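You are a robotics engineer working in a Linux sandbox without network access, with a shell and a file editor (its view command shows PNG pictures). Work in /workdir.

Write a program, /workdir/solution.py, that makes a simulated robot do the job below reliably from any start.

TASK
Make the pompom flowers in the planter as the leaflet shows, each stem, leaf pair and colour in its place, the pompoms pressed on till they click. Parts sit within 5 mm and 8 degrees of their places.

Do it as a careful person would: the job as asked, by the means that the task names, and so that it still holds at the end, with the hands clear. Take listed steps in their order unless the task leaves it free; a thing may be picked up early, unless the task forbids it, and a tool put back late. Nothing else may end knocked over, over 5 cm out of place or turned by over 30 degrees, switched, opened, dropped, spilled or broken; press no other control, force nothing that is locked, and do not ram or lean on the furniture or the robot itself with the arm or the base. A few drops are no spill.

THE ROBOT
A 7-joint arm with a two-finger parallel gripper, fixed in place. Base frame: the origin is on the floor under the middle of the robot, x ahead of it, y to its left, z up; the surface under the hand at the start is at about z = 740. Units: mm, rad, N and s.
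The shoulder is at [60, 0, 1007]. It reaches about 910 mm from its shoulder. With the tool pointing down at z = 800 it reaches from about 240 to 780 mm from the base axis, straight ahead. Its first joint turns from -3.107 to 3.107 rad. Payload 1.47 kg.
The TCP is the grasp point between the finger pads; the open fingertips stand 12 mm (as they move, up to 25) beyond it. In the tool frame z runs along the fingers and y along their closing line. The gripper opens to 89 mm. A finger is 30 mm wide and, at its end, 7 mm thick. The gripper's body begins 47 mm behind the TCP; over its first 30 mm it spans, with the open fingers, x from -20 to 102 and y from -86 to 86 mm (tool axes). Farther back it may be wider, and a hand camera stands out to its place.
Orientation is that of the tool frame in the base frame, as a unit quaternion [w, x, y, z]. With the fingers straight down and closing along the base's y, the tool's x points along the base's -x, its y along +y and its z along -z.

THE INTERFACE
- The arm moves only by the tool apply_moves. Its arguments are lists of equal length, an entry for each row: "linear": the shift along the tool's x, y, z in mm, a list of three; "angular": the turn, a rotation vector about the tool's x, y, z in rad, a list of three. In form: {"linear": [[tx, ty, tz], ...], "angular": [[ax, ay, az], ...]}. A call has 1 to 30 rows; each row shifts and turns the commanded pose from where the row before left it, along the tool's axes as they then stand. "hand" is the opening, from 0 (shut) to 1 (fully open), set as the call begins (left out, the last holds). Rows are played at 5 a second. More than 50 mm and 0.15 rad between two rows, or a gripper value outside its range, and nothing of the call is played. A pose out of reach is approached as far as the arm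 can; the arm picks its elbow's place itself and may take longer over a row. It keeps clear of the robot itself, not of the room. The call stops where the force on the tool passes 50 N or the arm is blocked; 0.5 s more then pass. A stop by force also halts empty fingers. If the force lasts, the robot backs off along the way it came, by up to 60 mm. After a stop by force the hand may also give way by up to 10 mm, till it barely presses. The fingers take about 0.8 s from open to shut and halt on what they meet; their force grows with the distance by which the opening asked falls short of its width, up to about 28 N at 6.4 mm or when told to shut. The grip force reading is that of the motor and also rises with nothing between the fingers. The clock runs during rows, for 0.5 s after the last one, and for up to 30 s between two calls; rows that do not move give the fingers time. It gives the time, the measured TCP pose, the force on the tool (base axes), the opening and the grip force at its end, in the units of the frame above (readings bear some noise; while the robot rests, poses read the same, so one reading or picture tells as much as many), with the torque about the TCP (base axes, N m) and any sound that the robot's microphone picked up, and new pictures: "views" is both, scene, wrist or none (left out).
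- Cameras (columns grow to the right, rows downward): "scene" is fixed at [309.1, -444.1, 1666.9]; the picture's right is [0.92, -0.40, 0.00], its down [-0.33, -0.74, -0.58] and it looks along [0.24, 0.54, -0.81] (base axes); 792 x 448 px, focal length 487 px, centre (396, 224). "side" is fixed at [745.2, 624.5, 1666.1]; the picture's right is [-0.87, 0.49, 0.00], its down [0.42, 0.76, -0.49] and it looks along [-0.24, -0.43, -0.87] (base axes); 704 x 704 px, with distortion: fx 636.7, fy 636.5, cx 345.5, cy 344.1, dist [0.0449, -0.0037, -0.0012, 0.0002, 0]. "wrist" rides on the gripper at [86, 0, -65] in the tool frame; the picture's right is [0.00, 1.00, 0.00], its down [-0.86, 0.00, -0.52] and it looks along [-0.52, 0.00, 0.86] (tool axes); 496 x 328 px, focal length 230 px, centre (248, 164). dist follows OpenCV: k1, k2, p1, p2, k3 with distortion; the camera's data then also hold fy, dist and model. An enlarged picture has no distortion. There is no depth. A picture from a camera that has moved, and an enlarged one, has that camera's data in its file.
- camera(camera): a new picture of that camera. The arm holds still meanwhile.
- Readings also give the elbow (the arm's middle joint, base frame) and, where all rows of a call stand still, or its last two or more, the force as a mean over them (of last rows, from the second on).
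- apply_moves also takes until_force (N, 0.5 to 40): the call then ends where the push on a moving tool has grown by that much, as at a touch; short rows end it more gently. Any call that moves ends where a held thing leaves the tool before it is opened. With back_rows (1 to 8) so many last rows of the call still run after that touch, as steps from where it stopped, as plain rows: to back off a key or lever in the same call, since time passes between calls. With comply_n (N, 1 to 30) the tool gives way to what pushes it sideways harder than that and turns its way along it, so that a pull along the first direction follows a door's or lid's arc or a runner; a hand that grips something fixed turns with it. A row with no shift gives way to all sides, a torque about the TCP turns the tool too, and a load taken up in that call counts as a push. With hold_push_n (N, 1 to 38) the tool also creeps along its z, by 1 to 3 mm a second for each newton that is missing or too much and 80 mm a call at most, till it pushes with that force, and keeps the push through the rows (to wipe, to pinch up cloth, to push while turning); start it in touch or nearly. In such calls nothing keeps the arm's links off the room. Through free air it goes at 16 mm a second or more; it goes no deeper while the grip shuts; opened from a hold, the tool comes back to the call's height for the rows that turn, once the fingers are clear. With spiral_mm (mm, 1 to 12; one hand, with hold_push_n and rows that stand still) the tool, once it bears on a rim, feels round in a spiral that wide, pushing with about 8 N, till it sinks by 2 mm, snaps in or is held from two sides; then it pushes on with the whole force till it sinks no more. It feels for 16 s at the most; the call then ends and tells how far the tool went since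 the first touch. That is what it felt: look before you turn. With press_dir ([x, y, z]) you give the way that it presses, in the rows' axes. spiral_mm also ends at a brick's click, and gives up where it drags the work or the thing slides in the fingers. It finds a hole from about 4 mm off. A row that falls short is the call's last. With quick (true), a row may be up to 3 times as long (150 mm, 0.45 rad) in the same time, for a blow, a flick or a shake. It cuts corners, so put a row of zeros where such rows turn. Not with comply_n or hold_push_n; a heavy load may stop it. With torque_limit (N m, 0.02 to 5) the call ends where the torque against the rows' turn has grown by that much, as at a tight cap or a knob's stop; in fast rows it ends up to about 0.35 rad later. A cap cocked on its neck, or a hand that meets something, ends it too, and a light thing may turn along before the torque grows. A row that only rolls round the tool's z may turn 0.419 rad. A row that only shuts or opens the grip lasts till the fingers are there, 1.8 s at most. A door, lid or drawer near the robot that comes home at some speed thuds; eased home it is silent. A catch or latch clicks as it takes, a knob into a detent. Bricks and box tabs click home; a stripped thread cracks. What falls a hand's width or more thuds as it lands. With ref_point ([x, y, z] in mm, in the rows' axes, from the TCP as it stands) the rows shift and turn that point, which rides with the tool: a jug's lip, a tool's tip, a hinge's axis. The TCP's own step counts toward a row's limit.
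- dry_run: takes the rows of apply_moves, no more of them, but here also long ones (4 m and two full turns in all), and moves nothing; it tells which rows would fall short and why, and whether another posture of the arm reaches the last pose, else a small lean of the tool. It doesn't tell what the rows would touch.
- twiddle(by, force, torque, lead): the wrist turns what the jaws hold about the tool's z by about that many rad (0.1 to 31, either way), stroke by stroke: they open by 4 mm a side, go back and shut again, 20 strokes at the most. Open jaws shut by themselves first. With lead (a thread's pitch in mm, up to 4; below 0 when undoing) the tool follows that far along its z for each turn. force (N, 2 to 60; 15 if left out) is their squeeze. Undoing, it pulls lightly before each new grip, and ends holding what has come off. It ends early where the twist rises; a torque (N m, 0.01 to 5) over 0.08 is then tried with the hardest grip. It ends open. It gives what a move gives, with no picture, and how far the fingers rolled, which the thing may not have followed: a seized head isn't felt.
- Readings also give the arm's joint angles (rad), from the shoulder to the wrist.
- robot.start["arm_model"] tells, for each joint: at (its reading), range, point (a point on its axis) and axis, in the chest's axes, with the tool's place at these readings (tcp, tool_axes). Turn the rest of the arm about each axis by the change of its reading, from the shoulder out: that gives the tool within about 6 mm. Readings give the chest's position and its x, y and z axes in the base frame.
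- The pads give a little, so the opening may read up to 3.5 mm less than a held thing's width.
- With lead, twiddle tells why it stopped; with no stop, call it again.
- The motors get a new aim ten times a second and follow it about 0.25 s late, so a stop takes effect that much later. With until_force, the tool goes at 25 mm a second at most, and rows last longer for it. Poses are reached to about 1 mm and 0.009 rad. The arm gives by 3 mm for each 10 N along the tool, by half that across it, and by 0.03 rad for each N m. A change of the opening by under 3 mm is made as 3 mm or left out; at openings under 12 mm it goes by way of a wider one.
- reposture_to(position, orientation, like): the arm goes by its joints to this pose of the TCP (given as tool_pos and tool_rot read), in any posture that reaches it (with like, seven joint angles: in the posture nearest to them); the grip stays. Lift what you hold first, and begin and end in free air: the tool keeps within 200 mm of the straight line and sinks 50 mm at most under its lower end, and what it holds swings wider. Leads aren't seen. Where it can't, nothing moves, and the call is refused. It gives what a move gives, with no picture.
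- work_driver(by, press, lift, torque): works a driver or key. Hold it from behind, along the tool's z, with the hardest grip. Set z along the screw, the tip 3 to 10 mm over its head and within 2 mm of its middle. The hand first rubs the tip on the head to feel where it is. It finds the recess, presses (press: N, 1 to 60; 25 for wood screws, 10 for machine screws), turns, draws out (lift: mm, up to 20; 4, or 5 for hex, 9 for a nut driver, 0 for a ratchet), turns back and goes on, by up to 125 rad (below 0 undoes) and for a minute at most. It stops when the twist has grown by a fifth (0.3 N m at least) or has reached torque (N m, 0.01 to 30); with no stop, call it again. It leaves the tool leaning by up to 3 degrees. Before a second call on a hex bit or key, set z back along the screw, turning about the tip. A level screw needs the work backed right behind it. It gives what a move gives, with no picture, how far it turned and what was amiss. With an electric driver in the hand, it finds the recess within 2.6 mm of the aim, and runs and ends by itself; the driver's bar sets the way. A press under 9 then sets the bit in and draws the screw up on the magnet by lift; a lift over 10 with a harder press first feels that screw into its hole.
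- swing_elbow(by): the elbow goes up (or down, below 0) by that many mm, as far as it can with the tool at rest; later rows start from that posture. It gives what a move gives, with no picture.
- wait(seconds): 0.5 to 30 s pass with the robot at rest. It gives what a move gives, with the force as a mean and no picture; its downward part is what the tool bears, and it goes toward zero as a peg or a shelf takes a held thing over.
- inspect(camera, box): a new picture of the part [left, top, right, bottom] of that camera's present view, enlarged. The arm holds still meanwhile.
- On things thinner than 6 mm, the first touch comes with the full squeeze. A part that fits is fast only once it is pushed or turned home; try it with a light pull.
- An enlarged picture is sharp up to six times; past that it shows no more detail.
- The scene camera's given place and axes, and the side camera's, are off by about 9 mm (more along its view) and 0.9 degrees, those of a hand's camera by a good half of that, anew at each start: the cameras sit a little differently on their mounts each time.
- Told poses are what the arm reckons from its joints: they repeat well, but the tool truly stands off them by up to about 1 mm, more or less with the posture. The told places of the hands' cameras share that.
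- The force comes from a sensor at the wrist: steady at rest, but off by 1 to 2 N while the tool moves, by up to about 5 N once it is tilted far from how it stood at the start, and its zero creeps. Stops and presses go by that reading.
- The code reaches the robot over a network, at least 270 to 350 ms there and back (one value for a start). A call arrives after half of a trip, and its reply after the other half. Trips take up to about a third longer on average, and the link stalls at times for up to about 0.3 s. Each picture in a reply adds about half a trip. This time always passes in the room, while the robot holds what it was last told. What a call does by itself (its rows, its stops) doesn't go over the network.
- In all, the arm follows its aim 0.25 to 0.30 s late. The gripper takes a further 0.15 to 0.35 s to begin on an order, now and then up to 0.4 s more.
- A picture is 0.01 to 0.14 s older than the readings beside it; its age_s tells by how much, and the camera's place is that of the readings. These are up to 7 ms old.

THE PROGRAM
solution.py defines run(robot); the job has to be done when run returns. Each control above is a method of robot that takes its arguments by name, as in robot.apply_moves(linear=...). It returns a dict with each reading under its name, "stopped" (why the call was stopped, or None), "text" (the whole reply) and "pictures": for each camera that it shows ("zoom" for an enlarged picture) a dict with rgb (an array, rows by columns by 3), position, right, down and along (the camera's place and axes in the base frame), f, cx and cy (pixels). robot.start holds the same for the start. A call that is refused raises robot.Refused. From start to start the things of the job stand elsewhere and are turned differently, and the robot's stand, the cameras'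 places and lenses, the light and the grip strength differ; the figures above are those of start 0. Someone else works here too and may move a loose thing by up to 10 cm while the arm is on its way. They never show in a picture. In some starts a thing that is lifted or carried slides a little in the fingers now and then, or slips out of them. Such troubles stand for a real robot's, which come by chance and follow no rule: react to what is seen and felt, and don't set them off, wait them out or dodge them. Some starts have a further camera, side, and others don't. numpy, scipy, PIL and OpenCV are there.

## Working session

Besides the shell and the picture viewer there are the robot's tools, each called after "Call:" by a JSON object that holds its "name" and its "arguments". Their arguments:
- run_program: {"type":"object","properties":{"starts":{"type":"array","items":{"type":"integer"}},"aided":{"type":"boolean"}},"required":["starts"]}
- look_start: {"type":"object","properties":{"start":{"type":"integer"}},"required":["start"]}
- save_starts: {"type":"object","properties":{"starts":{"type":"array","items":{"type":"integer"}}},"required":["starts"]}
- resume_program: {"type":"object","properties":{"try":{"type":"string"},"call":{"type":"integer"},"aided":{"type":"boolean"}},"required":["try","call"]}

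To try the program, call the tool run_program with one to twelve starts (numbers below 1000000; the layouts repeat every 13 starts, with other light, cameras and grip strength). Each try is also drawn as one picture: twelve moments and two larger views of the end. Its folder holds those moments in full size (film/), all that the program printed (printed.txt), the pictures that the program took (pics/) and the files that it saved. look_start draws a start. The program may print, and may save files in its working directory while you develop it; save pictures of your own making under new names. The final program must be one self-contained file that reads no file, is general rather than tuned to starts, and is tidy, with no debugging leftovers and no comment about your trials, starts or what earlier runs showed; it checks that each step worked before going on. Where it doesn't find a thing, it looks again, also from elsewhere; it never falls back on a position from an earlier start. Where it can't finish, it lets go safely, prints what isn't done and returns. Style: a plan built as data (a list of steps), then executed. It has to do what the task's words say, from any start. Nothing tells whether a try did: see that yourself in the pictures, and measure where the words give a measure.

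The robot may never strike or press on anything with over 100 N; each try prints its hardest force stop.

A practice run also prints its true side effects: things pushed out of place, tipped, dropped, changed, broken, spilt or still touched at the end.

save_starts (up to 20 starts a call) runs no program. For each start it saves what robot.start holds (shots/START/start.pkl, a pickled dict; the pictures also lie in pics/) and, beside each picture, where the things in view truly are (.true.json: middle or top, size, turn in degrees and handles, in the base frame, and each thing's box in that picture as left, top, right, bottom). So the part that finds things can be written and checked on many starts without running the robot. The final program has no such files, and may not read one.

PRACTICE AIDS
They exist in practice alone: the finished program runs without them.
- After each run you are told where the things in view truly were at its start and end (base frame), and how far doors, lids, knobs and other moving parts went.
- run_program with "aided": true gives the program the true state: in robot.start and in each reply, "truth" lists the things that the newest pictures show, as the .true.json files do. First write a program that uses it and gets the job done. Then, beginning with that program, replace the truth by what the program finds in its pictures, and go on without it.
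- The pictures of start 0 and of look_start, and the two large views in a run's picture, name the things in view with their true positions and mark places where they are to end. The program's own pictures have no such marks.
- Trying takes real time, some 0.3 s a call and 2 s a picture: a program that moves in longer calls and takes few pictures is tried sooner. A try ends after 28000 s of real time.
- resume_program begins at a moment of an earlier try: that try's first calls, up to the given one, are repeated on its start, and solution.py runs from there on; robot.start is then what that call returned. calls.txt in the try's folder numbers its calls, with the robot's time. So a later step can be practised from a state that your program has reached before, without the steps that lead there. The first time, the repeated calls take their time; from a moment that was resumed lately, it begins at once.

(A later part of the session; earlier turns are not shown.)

```bash
cd /workdir && wc -l src/*.py && cat mk.sh && cat src/p1_geometry.py src/p2_arm.py
```

```text
  255 src/p1_geometry.py
  313 src/p2_arm.py
  238 src/p3_kit.py
   90 src/p4_fitting.py
  316 src/p5_finding.py
  309 src/p6_scene.py
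  163 src/p7_planning.py
  104 src/p8_hand.py
  202 src/p9_build.py
 1990 total
#!/bin/bash
# mk.sh [dev files]: builds solution.py
cd /workdir; cat src/p*.py "$@" > solution.py; python -c "import solution" && python -m pyflakes solution.py 2>/dev/null | head
"""Builds the pompom flowers of the leaflet in the planter.

Everything is found with the hand camera, which is first calibrated on the planter's holes.
Units are mm, rad and N; poses are 4 x 4 matrices in the base frame unless said otherwise.
"""
from dataclasses import dataclass, replace
from functools import cache, cached_property
from itertools import combinations, product

import cv2
import numpy as np
from scipy import ndimage
from scipy.optimize import least_squares
from scipy.spatial.transform import Rotation

# ---------------------------------------------------------------- geometry

X, Y, UP = np.eye(3)
DEG = np.pi / 180


def unit(v):
    v = np.asarray(v, float)
    return v / np.linalg.norm(v, axis=-1, keepdims=True)


def norm(v):
    return np.linalg.norm(v, axis=-1)


def turn(rotvec):
    return Rotation.from_rotvec(rotvec).as_matrix()


def rotvec(R):
    return Rotation.from_matrix(R).as_rotvec()


def angle_between(a, b):
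    return np.arccos(np.clip(np.sum(unit(a) * unit(b), axis=-1), -1, 1))


def wrap(angle, period=2 * np.pi):
    return (angle + period / 2) % period - period / 2


def heading(angle):
    angle = np.asarray(angle, float)
    return np.stack([np.cos(angle), np.sin(angle), 0 * angle], axis=-1)


def azimuth(v):
    v = np.asarray(v, float)
    return np.arctan2(v[..., 1], v[..., 0])


def pose(R=np.eye(3), p=(0, 0, 0)):
    R, p = np.asarray(R, float), np.asarray(p, float)
    T = np.zeros(np.broadcast_shapes(R.shape[:-2], p.shape[:-1]) + (4, 4))
    T[..., :3, :3], T[..., :3, 3], T[..., 3, 3] = R, p, 1
    return T


def inv(T):
    return np.linalg.inv(T)


def apply(T, points):
    """Points (n x 3, or one) carried by one pose or by each of several."""
    points = np.asarray(points, float)
    if points.ndim == 1:
        return T[..., :3, :3] @ points + T[..., :3, 3]
    return points @ np.swapaxes(T[..., :3, :3], -1, -2) + T[..., None, :3, 3]


def shifted(T, by):
    T = T.copy()
    T[..., :3, 3] += by
    return T


def nudged(T, step):
    """T shifted by step[:3] and turned about its own origin by step[3:], both in outer axes."""
    return pose(turn(step[3:6]) @ T[:3, :3], T[:3, 3] + step[:3])


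def swing(a, b):
    """The least turn that takes direction a to direction b."""
    axis = np.cross(unit(a), unit(b))
    if norm(axis) < 1e-9:
        axis = np.cross(a, X if abs(unit(a)[0]) < 0.9 else Y)
    return turn(unit(axis) * angle_between(a, b))


def between(A, B, count):
    """count poses on the straight way from A (left out) to B."""
    s = np.arange(1, count + 1)[:, None] / count
    R = A[:3, :3] @ turn(s * rotvec(A[:3, :3].T @ B[:3, :3]))
    return pose(R, A[:3, 3] + s * (B[:3, 3] - A[:3, 3]))


def hand_down(spin, lean=(0, 0, 0)):
    """Tool axes with the fingers down and the camera's side towards azimuth spin, then leant."""
    return turn(lean) @ turn(np.multiply.outer(spin, UP)) @ np.diag([1.0, -1.0, -1.0])


class Trouble(Exception):
    """An attempt went wrong; the text says how."""


# ---------------------------------------------------------------- the arm's kinematics

class Kinematics:
    """Forward and inverse kinematics, for many postures at once."""

    def __init__(self, start):
        model = start["arm_model"]
        self.at = np.array(model["at"])
        self.points = np.array(model["point"]) + start["chest position"]
        self.axes = unit(model["axis"])
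        axes = Rotation.from_matrix(np.array(model["tool_axes"]).T).as_matrix()
        self.tool = pose(axes, np.add(model["tcp"], start["chest position"]))
        self.shoulder = self.points[0]
        # Postures are kept off the joints' ends, the stretched elbow and the overturned wrist.
        self.low = np.array([-2.4, -1.7, -1.6, 0.52, -2.0, -0.3, -2.8])
        self.high = np.array([2.4, 1.75, 1.6, 2.85, 2.0, 2.75, 2.8])

    def forward(self, q):
        """Tool poses, and each joint's point and axis."""
        q = np.atleast_2d(q)
        T = pose(p=np.zeros((len(q), 3)))
        points, axes = [], []
        for j in range(7):
            points.append(apply(T, self.points[j]))
            axes.append(T[:, :3, :3] @ self.axes[j])
            R = turn(np.outer(q[:, j] - self.at[j], self.axes[j]))
            T = T @ pose(R, self.points[j] - R @ self.points[j])
        return T @ self.tool, np.stack(points, 1), np.stack(axes, 1)

    def inverse(self, targets, seed=None):
        """Elbow-up postures for the target poses, and which of them are good."""
        targets = targets.reshape(-1, 4, 4)
        if seed is None:
            bearing = azimuth(apply(targets, [0, 0, -200]) - self.shoulder)
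            q = np.tile([0, 0.3, 0, 1.6, 0, 1.25, 0.0], (len(targets), 1))
            upright = targets[:, :3, 0] - targets[:, :3, 2] * (
                targets[:, 2, 0] / (targets[:, 2, 2] - 1.001))[:, None]
            q[:, 0], q[:, 6] = bearing, wrap(bearing - azimuth(upright))
        else:
            q = np.broadcast_to(seed, (len(targets), 7)).copy()
        for _ in range(22):
            T, points, axes = self.forward(q)
            miss = np.hstack([(targets[:, :3, 3] - T[:, :3, 3]) / 300,
                              rotvec(targets[:, :3, :3] @ np.swapaxes(T[:, :3, :3], 1, 2))])
            J = np.concatenate([np.cross(axes, T[:, None, :3, 3] - points) / 300, axes], 2)
            J_t, J = J, np.swapaxes(J, 1, 2)
            rest = np.zeros_like(q)
            rest[:, 2] = -0.3 * q[:, 2]
            rhs = miss[..., None] - J @ rest[..., None]
            step = (J_t @ np.linalg.solve(J @ J_t + 1e-3 * np.eye(6), rhs))[..., 0] + rest
            q += step / np.maximum(1, np.abs(step).max(1, keepdims=True) / 0.4)
            q[:, 3] = np.maximum(q[:, 3], 0.45)
        if seed is None:
            q[:, 6] = wrap(q[:, 6])
        return q, (norm(miss) < 0.004) & self.allowed(q)

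    def allowed(self, q):
        return np.all((q > self.low) & (q < self.high), axis=-1)

    def balls(self, q):
        """Centres and radii of balls that cover the wrist and the forearm."""
        _, points, axes = self.forward(q)
        elbow, wrist, flange = points[:, 3], points[:, 5], points[:, 6]
        knuckle = flange - 90 * axes[:, 6]
        centres = [flange - 40 * axes[:, 6], knuckle, wrist, (wrist + knuckle) / 2]
        centres += [wrist + s * (elbow - wrist) for s in (0.2, 0.4, 0.6, 0.8, 1.0)]
        return np.stack(centres, 1), np.array([50, 60, 80, 80, 75, 75, 80, 90, 100.0])


# ---------------------------------------------------------------- shapes, for keeping clear

FULL_OPEN = 89.0


def fingertip(opening):
    """How far the fingertips stand beyond the TCP at an opening."""
    return np.sqrt(55.0 ** 2 - (35.5 - (FULL_OPEN - opening) / 2) ** 2) - 30.0


def grid(xs, ys, zs, radius):
    return np.stack(np.meshgrid(xs, ys, zs, [radius]), -1).reshape(-1, 4)


def finger_balls(opening):
    """Balls (x, y, z, radius; tool frame) over both fingers."""
    y, tip = opening / 2, fingertip(opening)
    across = np.linspace(-14.5, 14.5, 7)
    one = np.vstack([grid(across, [y + 1, y + 6], [tip - 1], 1),
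                     grid(across, [y + 3.5], tip - np.array([6, 12, 19, 26, 33]), 3.5),
                     grid([-5, 5], [y + 8], tip - np.array([12, 20, 28, 36]), 4.5)])
    return np.vstack([one, one * [1, -1, 1, 1]])


def body_balls(opening):
    """Balls over the fingers' links, the gripper's body and the camera, with some room to spare."""
    y, tip = opening / 2, fingertip(opening)
    link = np.vstack([grid([-8, 8], [y + 8], [tip - 43], 11), grid([-7, 7], [y + 24], [tip - 58], 13),
                      grid([0], [y + 33], [tip - 73], 16), grid([0], [y + 18], [tip - 90], 16)])
    return np.vstack([
        link, link * [1, -1, 1, 1],
        grid([-12, 0, 12], np.linspace(-42, 42, 7), [-57], 14),
        grid([-10, 10], np.linspace(-36, 36, 5), [-80], 22),
        grid([-7, 7], [-26, 0, 26], [-108, -138], 34), grid([0], [0], [-175], 58),
        grid([-41], [0], [-96, -113], 22),
        [[89, 0, -72, 24], [70, 0, -92, 14], [55, 0, -108, 14]]])


def hand_balls(opening):
    return np.vstack([finger_balls(opening), body_balls(opening)])


def balls_in_view(opening):
    """Those of the hand's balls that its camera may see."""
    balls = hand_balls(opening)
    return balls[balls[:, 2] > -50]


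@dataclass
class Solid:
    """A box with rounded edges: a ball, a rod or a slab, by its sizes."""
    pose: np.ndarray
    half: tuple
    radius: float = 0.0

    @property
    def corners(self):
        return apply(self.pose, grid(*np.outer(np.add(self.half, self.radius), [-1, 1]), 0)[:, :3])

    def distance(self, points):
        outside = np.abs((points - self.pose[:3, 3]) @ self.pose[:3, :3]) - self.half
        return norm(np.maximum(outside, 0)) + np.minimum(outside.max(-1), 0) - self.radius


def clearance(poses, balls, solids, enough=30.0):
    """For each pose, the least gap (up to enough) between the balls that ride on it and the solids."""
    poses = poses.reshape(-1, 4, 4)
    gaps = np.full(len(poses), enough)
    middle = (balls[:, :3].min(0) + balls[:, :3].max(0)) / 2
    extent = (norm(balls[:, :3] - middle) + balls[:, 3]).max()
    centres, middles = apply(poses, balls[:, :3]), apply(poses, middle)
    for solid in solids:
        near = solid.distance(middles) < extent + gaps
        if near.any():
            gaps[near] = np.minimum(gaps[near], (solid.distance(centres[near]) - balls[:, 3]).min(1))
    return gaps


# ---------------------------------------------------------------- moving the arm

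TABLE = 740.0
SKY = 950.0     # no part of the kit stands higher
NO_LOAD = np.zeros((0, 4))
STILL = {"linear": [[0, 0, 0]], "angular": [[0, 0, 0]]}


class Arm:
    """Moves the tool. Every move is reckoned from the pose last read."""

    def __init__(self, robot, obstacles):
        self.robot, self.obstacles = robot, obstacles
        self.kinematics = Kinematics(robot.start)
        self.load = NO_LOAD
        self.snaps = 0
        self.note(robot.start)

    def note(self, reply):
        w, x, y, z = reply["tool_rot"]
        self.pose = pose(Rotation.from_quat([x, y, z, w]).as_matrix(), reply["tool_pos"])
        self.joints = np.array(reply["joint angles"])
        self.opening = reply["opening"]
        self.snaps += any(line.startswith("heard") and ("snap" in line or "click" in line)
                          for line in reply["text"].splitlines())
        return reply

    def play(self, path, **options):
        """Runs through the poses of path, a row each, till a call is stopped."""
        steps = inv(np.concatenate([self.pose[None], path[:-1]])) @ path
        for part in np.array_split(steps, -(-len(steps) // 30)):
            reply = self.note(self.robot.apply_moves(
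                linear=part[:, :3, 3].tolist(), angular=rotvec(part[:, :3, :3]).tolist(), **options))
            if reply["stopped"]:
                break
        return reply

    def line(self, target, step=30.0, **options):
        gap = inv(self.pose) @ target
        rows = np.ceil(max(norm(gap[:3, 3]) / step, norm(rotvec(gap[:3, :3])) / 0.13, 1))
        return self.play(between(self.pose, target, int(rows)), **options)

    def shift(self, by, step=30.0, **options):
        return self.line(shifted(self.pose, by), step, **options)

    def jaws(self, opening):
        """Drives the fingers to an opening and gives the one they come to."""
        self.note(self.robot.apply_moves(hand=float(np.clip(opening / FULL_OPEN, 0, 1)), **STILL))
        for _ in range(4):
            before = self.opening
            self.note(self.robot.apply_moves(**STILL))
            if abs(self.opening - before) < 0.3:
                break
        return self.opening

    def gaps(self, poses, postures, opening=None, solids=None, enough=60.0):
        """The room left round hand, load and forearm at each pose."""
        solids = self.obstacles() if solids is None else solids
        balls = np.vstack([hand_balls(self.opening if opening is None else opening), self.load])
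        return np.minimum(clearance(poses, balls, solids, enough), self.forearm_gaps(postures, solids))

    def forearm_gaps(self, postures, solids):
        centres, radii = self.kinematics.balls(postures)
        return np.min([(solid.distance(centres) - radii).min(1) for solid in solids], axis=0)

    def lowest(self, poses):
        """The height of the lowest point of hand and load at each pose."""
        balls = np.vstack([hand_balls(self.opening), self.load])
        return (apply(poses, balls[:, :3])[..., 2] - balls[:, 3]).min(-1)

    def climb(self, T, q, height):
        """Poses and postures from T straight up to that height, drawing in as far as need be."""
        inward = -unit((T[:3, 3] - self.kinematics.shoulder) * [1, 1, 0])
        lift = max(0.0, height - T[2, 3]) * UP
        tops = np.array([shifted(T, lift + pull * inward) for pull in (0, 30, 60, 100, 150, 220, -60, -120)])
        postures, good = self.kinematics.inverse(tops, q)
        top, posture = (tops[good.argmax()], postures[good.argmax()]) if good.any() else (T, q)
        rows = int(norm((top - T)[:3, 3]) / 30 + 0.9)
        return np.concatenate([T[None], between(T, top, max(rows, 1))[:rows]]), np.linspace(q, posture, rows + 1)

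    def crossing(self, a, b):
        """Poses and postures, a row apart, between two postures on the straight way in joint space."""
        probe = self.kinematics.forward(np.linspace(a, b, 13))[0]
        steps = inv(probe[:-1]) @ probe[1:]
        rows = 12 * max(norm(steps[:, :3, 3]).max() / 40, norm(rotvec(steps[:, :3, :3])).max() / 0.125)
        postures = np.linspace(a, b, int(rows) + 3)[1:-1]
        return self.kinematics.forward(postures)[0], postures

    def way_to(self, target):
        """Poses that lead to the target with room to spare: over everything, unless it is near."""
        goal, good = self.kinematics.inverse(target)
        if not good[0]:
            raise Trouble("a pose is out of reach")
        here, goal = self.kinematics.inverse(self.pose, self.joints)[0][0], goal[0]
        ends = np.array([self.pose, target])
        room = self.gaps(ends, np.array([here, goal]))
        high = SKY + (ends[:, 2, 3] - self.lowest(ends)).max()
        near = norm((target - self.pose)[:2, 3]) < 60 and np.abs(goal - here)[6] < 0.8
        best = (-np.inf, None)
        for height in [ends[:, 2, 3].max()] * int(near) + [high, high + 50, high + 100, high - 50]:
            up, down = self.climb(self.pose, here, height), self.climb(target, goal, height)
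            legs = zip(up, self.crossing(up[1][-1], down[1][-1]), down)
            path, postures = (np.concatenate([first[1:], middle, last[::-1]]) for first, middle, last in legs)
            way = np.cumsum(norm(np.diff(path[:, :3, 3], axis=0, prepend=self.pose[None, :3, 3])))
            wanted = np.minimum(40, np.minimum(room[0] + 0.1 * way, room[1] + 0.1 * (way[-1] - way)) - 4)
            gaps = self.gaps(path, postures)
            spare = (gaps - wanted).min() - 100 * (gaps.min() < min(room.min() - 4, 6))
            best = max(best, (spare, path), key=lambda b: b[0])
            if spare >= 0:
                break
        if best[0] < -60:
            raise Trouble("no clear way")
        return np.concatenate([best[1], [target] * 2])

    def raise_elbow(self):
        """Left to itself the elbow drifts aside, towards the things in the room."""
        upright = self.kinematics.inverse(self.pose)[0][0]
        elbows = self.kinematics.forward([self.joints, upright])[1][:, 3]
        if norm(elbows[0] - elbows[1]) > 70 and elbows[0, 2] < elbows[1, 2] - 8:
            self.note(self.robot.swing_elbow(by=float(elbows[1, 2] - elbows[0, 2])))

    def travel(self, target):
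        """Takes the tool to a pose in free air. Coming down among things, it feels its way."""
        path = self.way_to(target)
        rising = np.cumprod(np.diff(path[:, 2, 3], prepend=self.pose[2, 3]) > 15) > 0
        free = np.flatnonzero(np.r_[True, rising | (self.lowest(path) > SKY - 25)])[-1]
        for part, options in ((path[:free], {}), (path[free:], {"until_force": 12})):
            if len(part):
                self.raise_elbow()
                if stopped := self.play(part, **options)["stopped"]:
                    raise Trouble("stopped on the way: " + stopped)
        if norm(self.pose[:3, 3] - target[:3, 3]) > 12:
            raise Trouble("fell short of a pose")

    def ease(self, point, target):
        """Brings a point of the tool frame down to 2 mm over the target. The arm ignores corrections
        under a millimetre, so these ride on short steps down."""
        for height, gain in ((8, 1.0), (5, 0.6), (2, 0.5)):
            miss = target + height * UP - apply(self.pose, point)
            if stopped := self.shift(miss * [gain, gain, 1], 5, until_force=6)["stopped"]:
                return stopped
        return None

    def square_up(self, target):
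        """Changes to the elbow-up posture at a pose high over the table."""
        x, y, z, w = Rotation.from_matrix(target[:3, :3]).as_quat()
        like = self.kinematics.inverse(target)[0][0]
        self.note(self.robot.reposture_to(position=target[:3, 3].tolist(), orientation=[w, x, y, z],
                                          like=like.tolist()))


# ---------------------------------------------------------------- pictures

def sample(image, pixels):
    """The image's values at the pixels, interpolated."""
    flat = np.asarray(pixels, np.float32).reshape(-1, 2)
    rows = np.resize(flat, (len(flat) // 1024 + 1, min(max(len(flat), 1), 1024), 2))
    values = cv2.remap(image, rows, None, cv2.INTER_LINEAR, borderMode=cv2.BORDER_REPLICATE)
    return values.reshape(-1, *image.shape[2:])[:len(flat)].reshape(np.shape(pixels)[:-1] + image.shape[2:])


def carried(T, balls):
    return np.hstack([apply(T, balls[:, :3]), balls[:, 3:]])


@dataclass
class View:
    """A picture with its camera. The camera's frame is right, down, along."""
    rgb: np.ndarray
    told: np.ndarray
    f: float
    centre: np.ndarray
    pose: np.ndarray
    blind: np.ndarray = None    # where the hand and its load hide the table

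    @classmethod
    def of(cls, picture, correction=np.eye(4)):
        axes = np.array([picture["right"], picture["down"], picture["along"]]).T
        told = pose(Rotation.from_matrix(axes).as_matrix(), picture["position"])
        centre = np.array([picture["cx"], picture["cy"]]) - 0.5
        return cls(np.asarray(picture["rgb"]), told, picture["f"], centre, told @ correction)

    @cached_property
    def smooth(self):
        return cv2.GaussianBlur(self.rgb.astype(np.float32), (0, 0), 0.8)

    @property
    def place(self):
        return self.pose[:3, 3]

    @property
    def size(self):
        return np.array(self.rgb.shape[1::-1])

    def project(self, points):
        local = (np.asarray(points, float) - self.place) @ self.pose[:3, :3]
        return self.centre + self.f * local[..., :2] / np.maximum(local[..., 2:], 1.0)

    def scale(self, point):
        """Pixels per mm at a point."""
        return self.f / ((np.asarray(point) - self.place) @ self.pose[:3, 2])

    def ray(self, pixels):
        flat = (np.asarray(pixels, float) - self.centre) / self.f
        return unit(np.concatenate([flat, np.ones_like(flat[..., :1])], -1) @ self.pose[:3, :3].T)

    def at_height(self, pixels, z):
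        rays = self.ray(pixels)
        return self.place + rays * (z - self.place[2]) / np.minimum(rays[..., 2:], -1e-3)

    def shows(self, points, border=0.0):
        pixels = self.project(points)
        inside = np.all((pixels >= border) & (pixels <= self.size - 1 - border), axis=-1)
        return inside if self.blind is None else inside & (sample(self.blind, pixels) < 0.5)

    def hidden(self, points, solids):
        """Which of the points lie in or behind one of the solids."""
        towards = unit(self.place - points)
        way = points + np.multiply.outer([0, 12, 28, 50, 80, 120], towards)
        return np.any([np.zeros(way.shape[1:-1], bool)] + [solid.distance(way).min(0) < 0 for solid in solids], 0)

    def blot(self, balls):
        """A mask of the balls (base frame) as this picture would show them."""
        mask = np.zeros(self.rgb.shape[:2], np.float32)
        balls = balls[(balls[:, :3] - self.place) @ self.pose[:3, 2] > 30]
        for pixel, radius in zip(self.project(balls[:, :3]), balls[:, 3] * self.scale(balls[:, :3])):
            cv2.circle(mask, tuple(int(round(v)) for v in pixel), int(radius + 1), 1, -1)
        return mask


def from_above(azimuths, elevations):
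    """Directions that rise by each of the elevations towards each of the azimuths."""
    return np.vstack([heading(np.atleast_1d(azimuths)) * np.cos(e) + UP * np.sin(e) for e in np.atleast_1d(elevations)])


class Eye:
    """The hand camera: where to take it for a look, and its enlarged pictures."""

    def __init__(self, arm):
        self.arm = arm
        self.correction = np.eye(4)
        self.lens = View.of(arm.robot.camera(camera="wrist")["pictures"]["wrist"])
        self.told_mount = inv(arm.pose) @ self.lens.told

    @property
    def mount(self):
        """The camera's pose in the tool frame."""
        return self.told_mount @ self.correction

    def in_the_way(self):
        return np.vstack([balls_in_view(self.arm.opening), self.arm.load])

    def view_of(self, picture):
        view = View.of(picture, self.correction)
        view.blind = view.blot(carried(self.arm.pose, self.in_the_way() + [0, 0, 0, 2]))
        return view

    def picture(self):
        return self.view_of(self.arm.robot.camera(camera="wrist")["pictures"]["wrist"])

    def close_up(self, points, border):
        """An enlarged picture that shows the points with border mm round them."""
        points, lens = np.atleast_2d(points), replace(self.lens, pose=self.arm.pose @ self.mount)
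        pixels, spare = lens.project(points) + 0.5, border * lens.scale(points)[:, None]
        low, high = np.clip([(pixels - spare).min(0), (pixels + spare).max(0)], 0, lens.size)
        size = lens.size * np.clip(((high - low) / lens.size).max(), 1 / 6, 1)
        corner = np.clip((low + high - size) / 2, 0, lens.size - size)
        box = np.r_[corner, corner + size].round().astype(int).tolist()
        return self.view_of(self.arm.robot.inspect(camera="wrist", box=box)["pictures"]["zoom"])

    def sees(self, points, radius, balls):
        """Which of the points are in the picture and clear of the balls (all in the tool frame)."""
        seen = apply(inv(self.mount), points)
        size = radius / norm(seen)
        flat = seen[:, :2] / np.maximum(seen[:, 2:], 1.0)
        balls = carried(inv(self.mount), balls)
        apart = np.arccos(np.clip(unit(seen) @ unit(balls[:, :3]).T, -1, 1)) - balls[:, 3] / norm(balls[:, :3])
        inside = np.all(np.abs(flat) < self.lens.centre / self.lens.f - 1.25 * size[:, None], 1)
        return inside & (apart.min(1) > size + 0.03)

    def viewpoint(self, point, radius, places, blockers, solids):
        """The tool pose nearest at hand that puts the camera at one of the places, with a free view
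        of the ball at point and room to the solids. None if there is none."""
        arm, mount = self.arm, self.mount
        ways = np.linspace(point + radius * unit(places - point), places, 40)
        room = np.linspace(min(0.7 * radius, 20), 2, 40)[:, None]
        places = places[np.all([np.ones(len(places))] + [(s.distance(ways) > room).all(0) for s in blockers], 0)]
        outward = np.cross(unit((point - arm.kinematics.shoulder) * [1, 1, 0]), UP)
        across = np.cross(UP, outward)
        leans = [0 * UP, 0.3 * outward, 0.6 * outward, -0.4 * outward, 0.45 * across, -0.45 * across]
        axes = np.concatenate([hand_down(np.arange(0, 360, 20) * DEG, lean) for lean in leans])
        tools = pose(axes[None], places[:, None] - axes @ mount[:3, 3]).reshape(-1, 4, 4)
        tools = tools[self.sees(apply(inv(tools), point), radius, self.in_the_way())]
        if not len(tools):
            return None
        postures, good = arm.kinematics.inverse(tools)
        askew = angle_between((tools @ mount)[:, :3, 2], point - (tools @ mount)[:, :3, 3])
        cost = np.abs(postures - arm.joints) @ [2, 2, 1, 1, 1, 1, 0.6] + 1.5 * askew
        order = np.flatnonzero(good)[np.argsort(cost[good])]
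        for batch in np.array_split(order, len(order) // 25 + 1):
            if len(batch) and (roomy := arm.gaps(tools[batch], postures[batch], solids=solids) > 22).any():
                return tools[batch[roomy.argmax()]]
        return None

    def look(self, point, radius, places, blockers=(), solids=None):
        """Goes and takes an enlarged picture of the ball at point; None if it can't be seen so."""
        target = self.viewpoint(point, radius, places, blockers, solids)
        if target is None:
            return None
        self.arm.travel(target)
        return self.close_up(point, radius)
```

```bash
cd /workdir && cat src/p3_kit.py src/p4_fitting.py
```

```text
# ---------------------------------------------------------------- the kit's shapes

HOLE_PITCH, HOLE_DEPTH, HOLE_RADIUS = 62.0, 24.0, 5.3
PLANTER_HEIGHT = 50.0
POMPOM_RADIUS, FLUFF_RADIUS = 20.7, 22.6    # as felt and as seen
SOCKET_DEPTH = 13.7     # also the length of a stem's tip
CLICK_STROKE = 2.0


def lathe(profile):
    """Points on a body of revolution about z, given as (radius, height) pairs."""
    ring = heading(np.arange(24) * 15 * DEG)
    return np.vstack([radius * ring + z * UP for radius, z in profile])


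def globe(count):
    """Directions spread evenly all round."""
    k = np.arange(count)
    z = 1 - (2 * k + 1) / count
    return heading(2.39996 * k) * np.sqrt(1 - z * z)[:, None] + z[:, None] * UP


def block(half, centre):
    return Solid(pose(p=centre), half)


def rod(x, y, low, high, radius):
    return Solid(pose(p=[x, y, (low + high) / 2]), (0, 0, max(0, (high - low) / 2 - radius)), radius)


@dataclass(eq=False)
class Kind:
    """A kind of thing, in its own frame: z is up once it is in its place."""
    name: str
    solids: list        # what the hand keeps clear of
    pieces: list        # convex point sets that make its outline
    balls: np.ndarray = None    # what cover it when it is carried
    length: float = 0.0
    shoulder: float = 0.0

    @cached_property
    def points(self):
        return np.vstack(self.pieces)

    @cached_property
    def middle(self):
        return (self.points.min(0) + self.points.max(0)) / 2

    @cached_property
    def radius(self):
        return norm(self.points - self.middle).max()


@dataclass(eq=False)
class Thing:
    kind: Kind
    pose: np.ndarray
    doubt: float = 6.0  # how far off the pose may be

    @property
    def centre(self):
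        return apply(self.pose, self.kind.middle)

    @property
    def points(self):
        return apply(self.pose, self.kind.points)

    @property
    def tilt(self):
        return angle_between(self.pose[:3, 2], UP)

    @property
    def solids(self):
        return [Solid(self.pose @ solid.pose, solid.half, solid.radius) for solid in self.kind.solids]

    def distance(self, points):
        return np.min([solid.distance(points) for solid in self.solids], axis=0)


def stem_kind(name, length, shoulder):
    """A stem stands on its origin: a thick foot up to the shoulder, a shaft, and a thin tip."""
    neck = length - SOCKET_DEPTH
    pieces = [lathe([(4.0, 0), (4.9, 0.9), (4.9, shoulder)]), lathe([(3.9, shoulder), (3.9, neck)]),
              lathe([(2.95, neck), (2.95, length - 1.2), (1.8, length)])]
    solids = [rod(0, 0, 0, shoulder + 3, 5), rod(0, 0, shoulder - 4, length + 1, 4)]
    balls = grid([0], [0], np.linspace(5, length - 4, 12), 5)
    return Kind(name, solids, pieces, balls, length, shoulder)


def leaf_kind():
    """A leaf pair stands on its hub; the two blades rise along x and -x."""
    hub = lathe([(7.0, 0), (8.1, 1.5), (8.5, 2.6), (8.5, 11.4), (8.1, 12.5), (7.0, 14)])
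    root = pose(turn(-0.49 * Y), [8.36, 0, 6.47])
    widths = zip([0, 2, 4.2, 7, 9.8, 13.2, 16.8, 20.4, 24.4, 28], [2.5, 4.6, 6.3, 7.7, 8.4, 8.3, 7.2, 5.4, 2.7, 0])
    blade = np.vstack([grid([x], [-y, y], [-1.4, 1.4], 0)[:, :3] for x, y in widths])
    roots = [root, pose(turn(np.pi * UP)) @ root]
    solids = [Solid(pose(p=[0, 0, 7]), (3, 3, 1.5), 5.5)]
    solids += [Solid(T @ pose(p=[x, 0, 0]), half, 1.4) for T in roots
               for x, half in ((11, (8, 7, 0)), (23, (3.6, 2.5, 0)))]
    balls = [[0, 0, 7, 8]] + [[side * x, 0, z, r] for side in (1, -1)
                              for x, z, r in ((15, 10, 7), (23, 14, 7), (31, 18.5, 3))]
    return Kind("leaf pair", solids, [hub] + [apply(T, blade) for T in roots], np.array(balls), 14.0)


def pompom_kind(colour):
    """A pompom's origin is the mouth of its socket, which points down."""
    middle = 20.0 * UP
    return Kind(colour + " pompom", [Solid(pose(p=middle), (0, 0, 0), POMPOM_RADIUS)],
                [middle + FLUFF_RADIUS * globe(900)], np.array([[*middle, FLUFF_RADIUS]]), 40.7)


def board_kind(name, pegs, rails=()):
    slab = block((105, 145, 3), [0, 0, 3])
    solids = [slab, *rails]
    for x, y in pegs:
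        solids += [Solid(pose(p=[x, y, 9.5]), (1.5, 1.5, 0), 4.7), rod(x, y, 8, 21, 2.8)]
    return Kind(name, solids, [slab.corners])


def planter_kind():
    """The planter's origin is the middle of its top; its row of holes runs along x."""
    body = block((155, 41, PLANTER_HEIGHT / 2), [0, 0, -PLANTER_HEIGHT / 2])
    return Kind("planter", [body], [body.corners])


def leaflet_kind():
    """The leaflet's origin is the middle of its lower edge; it leans back towards x."""
    stand = Solid(pose(turn(27 * DEG * Y)) @ pose(p=[85, 0, 150]), (88, 214, 153))
    return Kind("leaflet", [stand], [stand.corners])


SHORT, MEDIUM, LONG = STEMS = (stem_kind("short stem", 89.3, 45.0), stem_kind("medium stem", 122.3, 58.5),
                               stem_kind("long stem", 155.3, 71.5))
LEAF = leaf_kind()
BLUE, PINK, RED, ORANGE, YELLOW = POMPOMS = tuple(map(pompom_kind, ("blue", "pink", "red", "orange", "yellow")))
PLANTER, LEAFLET = planter_kind(), leaflet_kind()
PEGS = {"stem board": [(-42, y) for y in (-105, -35, 35, 105)],
        "pompom board": [(50, -95), (50, 0), (50, 95), (-50, -95), (-50, 60)]}
BOARDS = (board_kind("stem board", PEGS["stem board"], [block((14, 128, 11), [60, 0, 17])]),
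          board_kind("pompom board", PEGS["pompom board"]))


# ---------------------------------------------------------------- the leaflet's plan

@dataclass(eq=False)
class Step:
    """Puts a part in its place. Holes count from -2, at the left end of the row, to 2."""
    kind: Kind
    hole: int
    yaw: float = 0.0    # of a leaf pair: degrees from the row, anticlockwise seen from above

    def __str__(self):
        return f"{self.kind.name} at hole {self.hole + 3}"

    @property
    def stem(self):
        """The step that plants this flower's stem."""
        return next(step for step in PLAN if step.hole == self.hole and step.kind in STEMS)

    @property
    def stroke(self):
        """How far the part goes into its hole, or over its stem's end."""
        stem = self.stem.kind
        return HOLE_DEPTH if self.kind in STEMS else stem.length - stem.shoulder if self.kind is LEAF else SOCKET_DEPTH

    @property
    def place(self):
        """The part's pose in the planter's frame."""
        entry = 0.0 if self.kind in STEMS else self.stem.kind.length - HOLE_DEPTH
        return pose(turn(self.yaw * DEG * UP), [HOLE_PITCH * self.hole, 0, entry - self.stroke])


PLAN = [
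    Step(SHORT, 0),
    Step(MEDIUM, -2), Step(MEDIUM, 2),
    Step(LONG, -1), Step(LONG, 1),
    Step(LEAF, -2, 35), Step(LEAF, 2, 35), Step(LEAF, -1, -35), Step(LEAF, 1, -35),
    Step(BLUE, 0),
    Step(YELLOW, -2), Step(ORANGE, 2),
    Step(PINK, -1), Step(RED, 1),
]


# ---------------------------------------------------------------- the kit's colours

# Log red/green and log blue/green, less those of the table.
TINTS = {BLUE: (-0.46, 0.81), PINK: (0.84, 0.46), RED: (1.8, 0.35), ORANGE: (0.86, -1.08), YELLOW: (0.42, -1.58)}


def chroma(rgb):
    logs = np.log(rgb + 4)
    return logs[..., ::2] - logs[..., 1:2]


class Palette:
    """Tells things by their colour against the table's, which takes out the camera's cast."""

    def __init__(self, views):
        self.table_chroma = np.median(np.vstack([chroma(view.smooth)[:200, 100:400].reshape(-1, 2)
                                                 for view in views]), axis=0)

    def tint(self, rgb):
        return chroma(rgb) - self.table_chroma

    def green(self, view):
        return (self.tint(view.smooth).max(-1) < -0.17).astype(np.float32)

    def vivid(self, view):
        """Pompoms: strong colours other than green and brown."""
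        red, blue = np.moveaxis(self.tint(view.smooth), -1, 0)
        mask = (blue > 0.42) | (red > 0.3) & ((blue > 0.25) | (red - blue > 1.1)) | (red > 0) & (blue < -0.75)
        return (mask & (view.smooth.max(-1) > 14)).astype(np.float32)

    def table(self, view):
        return (np.abs(self.tint(view.smooth).sum(-1)) < 0.1).astype(np.float32)

    def plain(self, view):
        """White and wooden things. Sunlight makes white look warm, but also bright."""
        red, blue = np.moveaxis(self.tint(view.smooth), -1, 0)
        light, table = view.smooth.mean(-1), self.table(view) > 0
        bright = light > 1.4 * np.median(light[table] if table.any() else light)
        plain = (red + blue > 0.1) & (self.vivid(view) == 0)
        warm = red - blue > 0.2 + 0.15 * bright
        return (plain & ~warm).astype(np.float32), (plain & warm).astype(np.float32)

    def white(self, view):
        return self.plain(view)[0]

    def wood(self, view):
        return self.plain(view)[1]

    def pompom_of(self, rgb):
        """The kind of pompom that has this mean colour."""
        tint = complex(*self.tint(rgb))
        ratios = {kind: np.log(tint / complex(*known)) for kind, known in TINTS.items()}
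        return min(ratios, key=lambda kind: np.hypot(ratios[kind].real / 2, ratios[kind].imag))


# ---------------------------------------------------------------- fitting shapes to pictures

def outline(view, T, pieces, spacing):
    """Points (the shape's frame) about spacing mm apart on the silhouette of a shape made of
    convex pieces, and the silhouette's outward normals in the picture."""
    hulls = []
    for piece in pieces:
        pixels = view.project(apply(T, piece))
        order = cv2.convexHull(pixels.astype(np.float32), returnPoints=False)[:, 0]
        edges = np.roll(pixels[order], -1, 0) - pixels[order]
        lengths = norm(edges) + 1e-9
        hulls.append((piece[order], pixels[order], lengths, edges[:, ::-1] * [1, -1] / lengths[:, None]))
    step = spacing * np.clip(view.scale(apply(T, pieces[0].mean(0))), 0.1, 30)
    points, normals = [], []
    for i, (corners, _, lengths, outward) in enumerate(hulls):
        ends = np.cumsum(lengths)
        marks = np.arange(step / 2, ends[-1], step)
        k = np.searchsorted(ends, marks)
        share = 1 - (ends[k] - marks) / lengths[k]
        spots = corners[k] + share[:, None] * (corners[(k + 1) % len(corners)] - corners[k])
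        pixels = view.project(apply(T, spots))
        free = np.ones(len(spots), bool)
        for j, (_, rim, _, rim_normals) in enumerate(hulls):
            if j != i:
                free &= (pixels @ rim_normals.T - np.sum(rim * rim_normals, 1)).max(1) > 0.1 * step
        points.append(spots[free])
        normals.append(outward[k][free])
    return np.vstack(points), np.vstack(normals)


def edge_offsets(view, mask, pixels, normals, reach):
    """How far along each normal the nearest way out of the mask lies (NaN: none within reach)."""
    steps = np.arange(-int(reach) - 1, int(reach) + 2.0)
    inside = sample(mask, pixels[:, None] + steps[:, None] * normals[:, None]) > 0.5
    middles = steps[:-1] + 0.5
    away = np.where(inside[:, :-1] & ~inside[:, 1:], np.abs(middles), np.inf)
    rough = middles[away.argmin(1)]
    fine = np.arange(-2.5, 3.0, 0.5)
    colours = sample(view.smooth, pixels[:, None] + (rough[:, None] + fine)[..., None] * normals[:, None])
    change = np.maximum(0, np.einsum("nkc,nc->nk", np.diff(colours, axis=1), colours[:, -1] - colours[:, 0]))
    weights = change ** 2 + 1e-9
    offsets = rough + weights @ (fine[:-1] + 0.25) / weights.sum(1)
    return np.where(np.isfinite(away.min(1)), offsets, np.nan)


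@dataclass
class Fit:
    pose: np.ndarray
    share: float    # of the outline in view that lies on an edge in the pictures
    length: float   # of the outline in view


def fit_shape(sights, pieces, T, reach=6.0, trust=(20, 20, 20, 1, 1, 1), spacing=1.5, band=0.5, rounds=12,
              frame=None, blockers=(), usable=None):
    """Moves a shape from the pose T till its outline lies on the masks' edges.

    sights: (view, mask) pairs. An edge is first sought within reach, in the end within band.
    trust: how far T may be off along and about the axes of frame (the base's, at the shape's middle).
    Outline that blockers hide is left out, as is what usable (a test of points) turns down."""
    if frame is None:
        frame = pose(p=apply(T, np.vstack(pieces)).mean(0))
    first, moved, stiffness = inv(frame) @ T, np.eye(4), np.diag(np.asarray(trust, float) ** -2)
    for round_no in range(rounds + 1):
        T, width = frame @ moved @ first, max(band, reach * 0.65 ** round_no)
        rows, misses, total = [np.zeros((0, 6))], [np.zeros(0)], 0
        for view, mask in sights:
            points, normals = outline(view, T, pieces, spacing)
            points = apply(T, points)
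            shown = view.shows(points, 2) & ~view.hidden(points, blockers) & (usable is None or usable(points))
            points, normals = points[shown], normals[shown]
            if not len(points):
                continue
            pixels, scale = view.project(points), view.scale(points)
            offsets = edge_offsets(view, mask, pixels, normals, 2 * width * scale.mean() + 1) / scale
            flat = np.sum(normals * (pixels - view.centre), 1, keepdims=True) / view.f
            outward = np.hstack([normals, -flat]) @ view.pose[:3, :3].T @ frame[:3, :3]
            levers = apply(inv(frame), points) - moved[:3, 3]
            found = np.isfinite(offsets)
            rows.append(np.hstack([outward, np.cross(levers, outward)])[found])
            misses.append(offsets[found])
            total += len(points)
        J, miss = np.vstack(rows), np.concatenate(misses)
        if round_no == rounds:
            return Fit(T, np.sum(np.abs(miss) < 1.5 * band) / max(total, 20), total * spacing)
        weights = spacing / 3 / width ** 2 / (1 + (2 * miss / width) ** 2)
        pull = stiffness @ np.r_[moved[:3, 3], rotvec(moved[:3, :3])]
        step = np.linalg.solve(J.T @ (J * weights[:, None]) + stiffness, J.T @ (weights * miss) - pull)
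        moved = nudged(moved, step)
```

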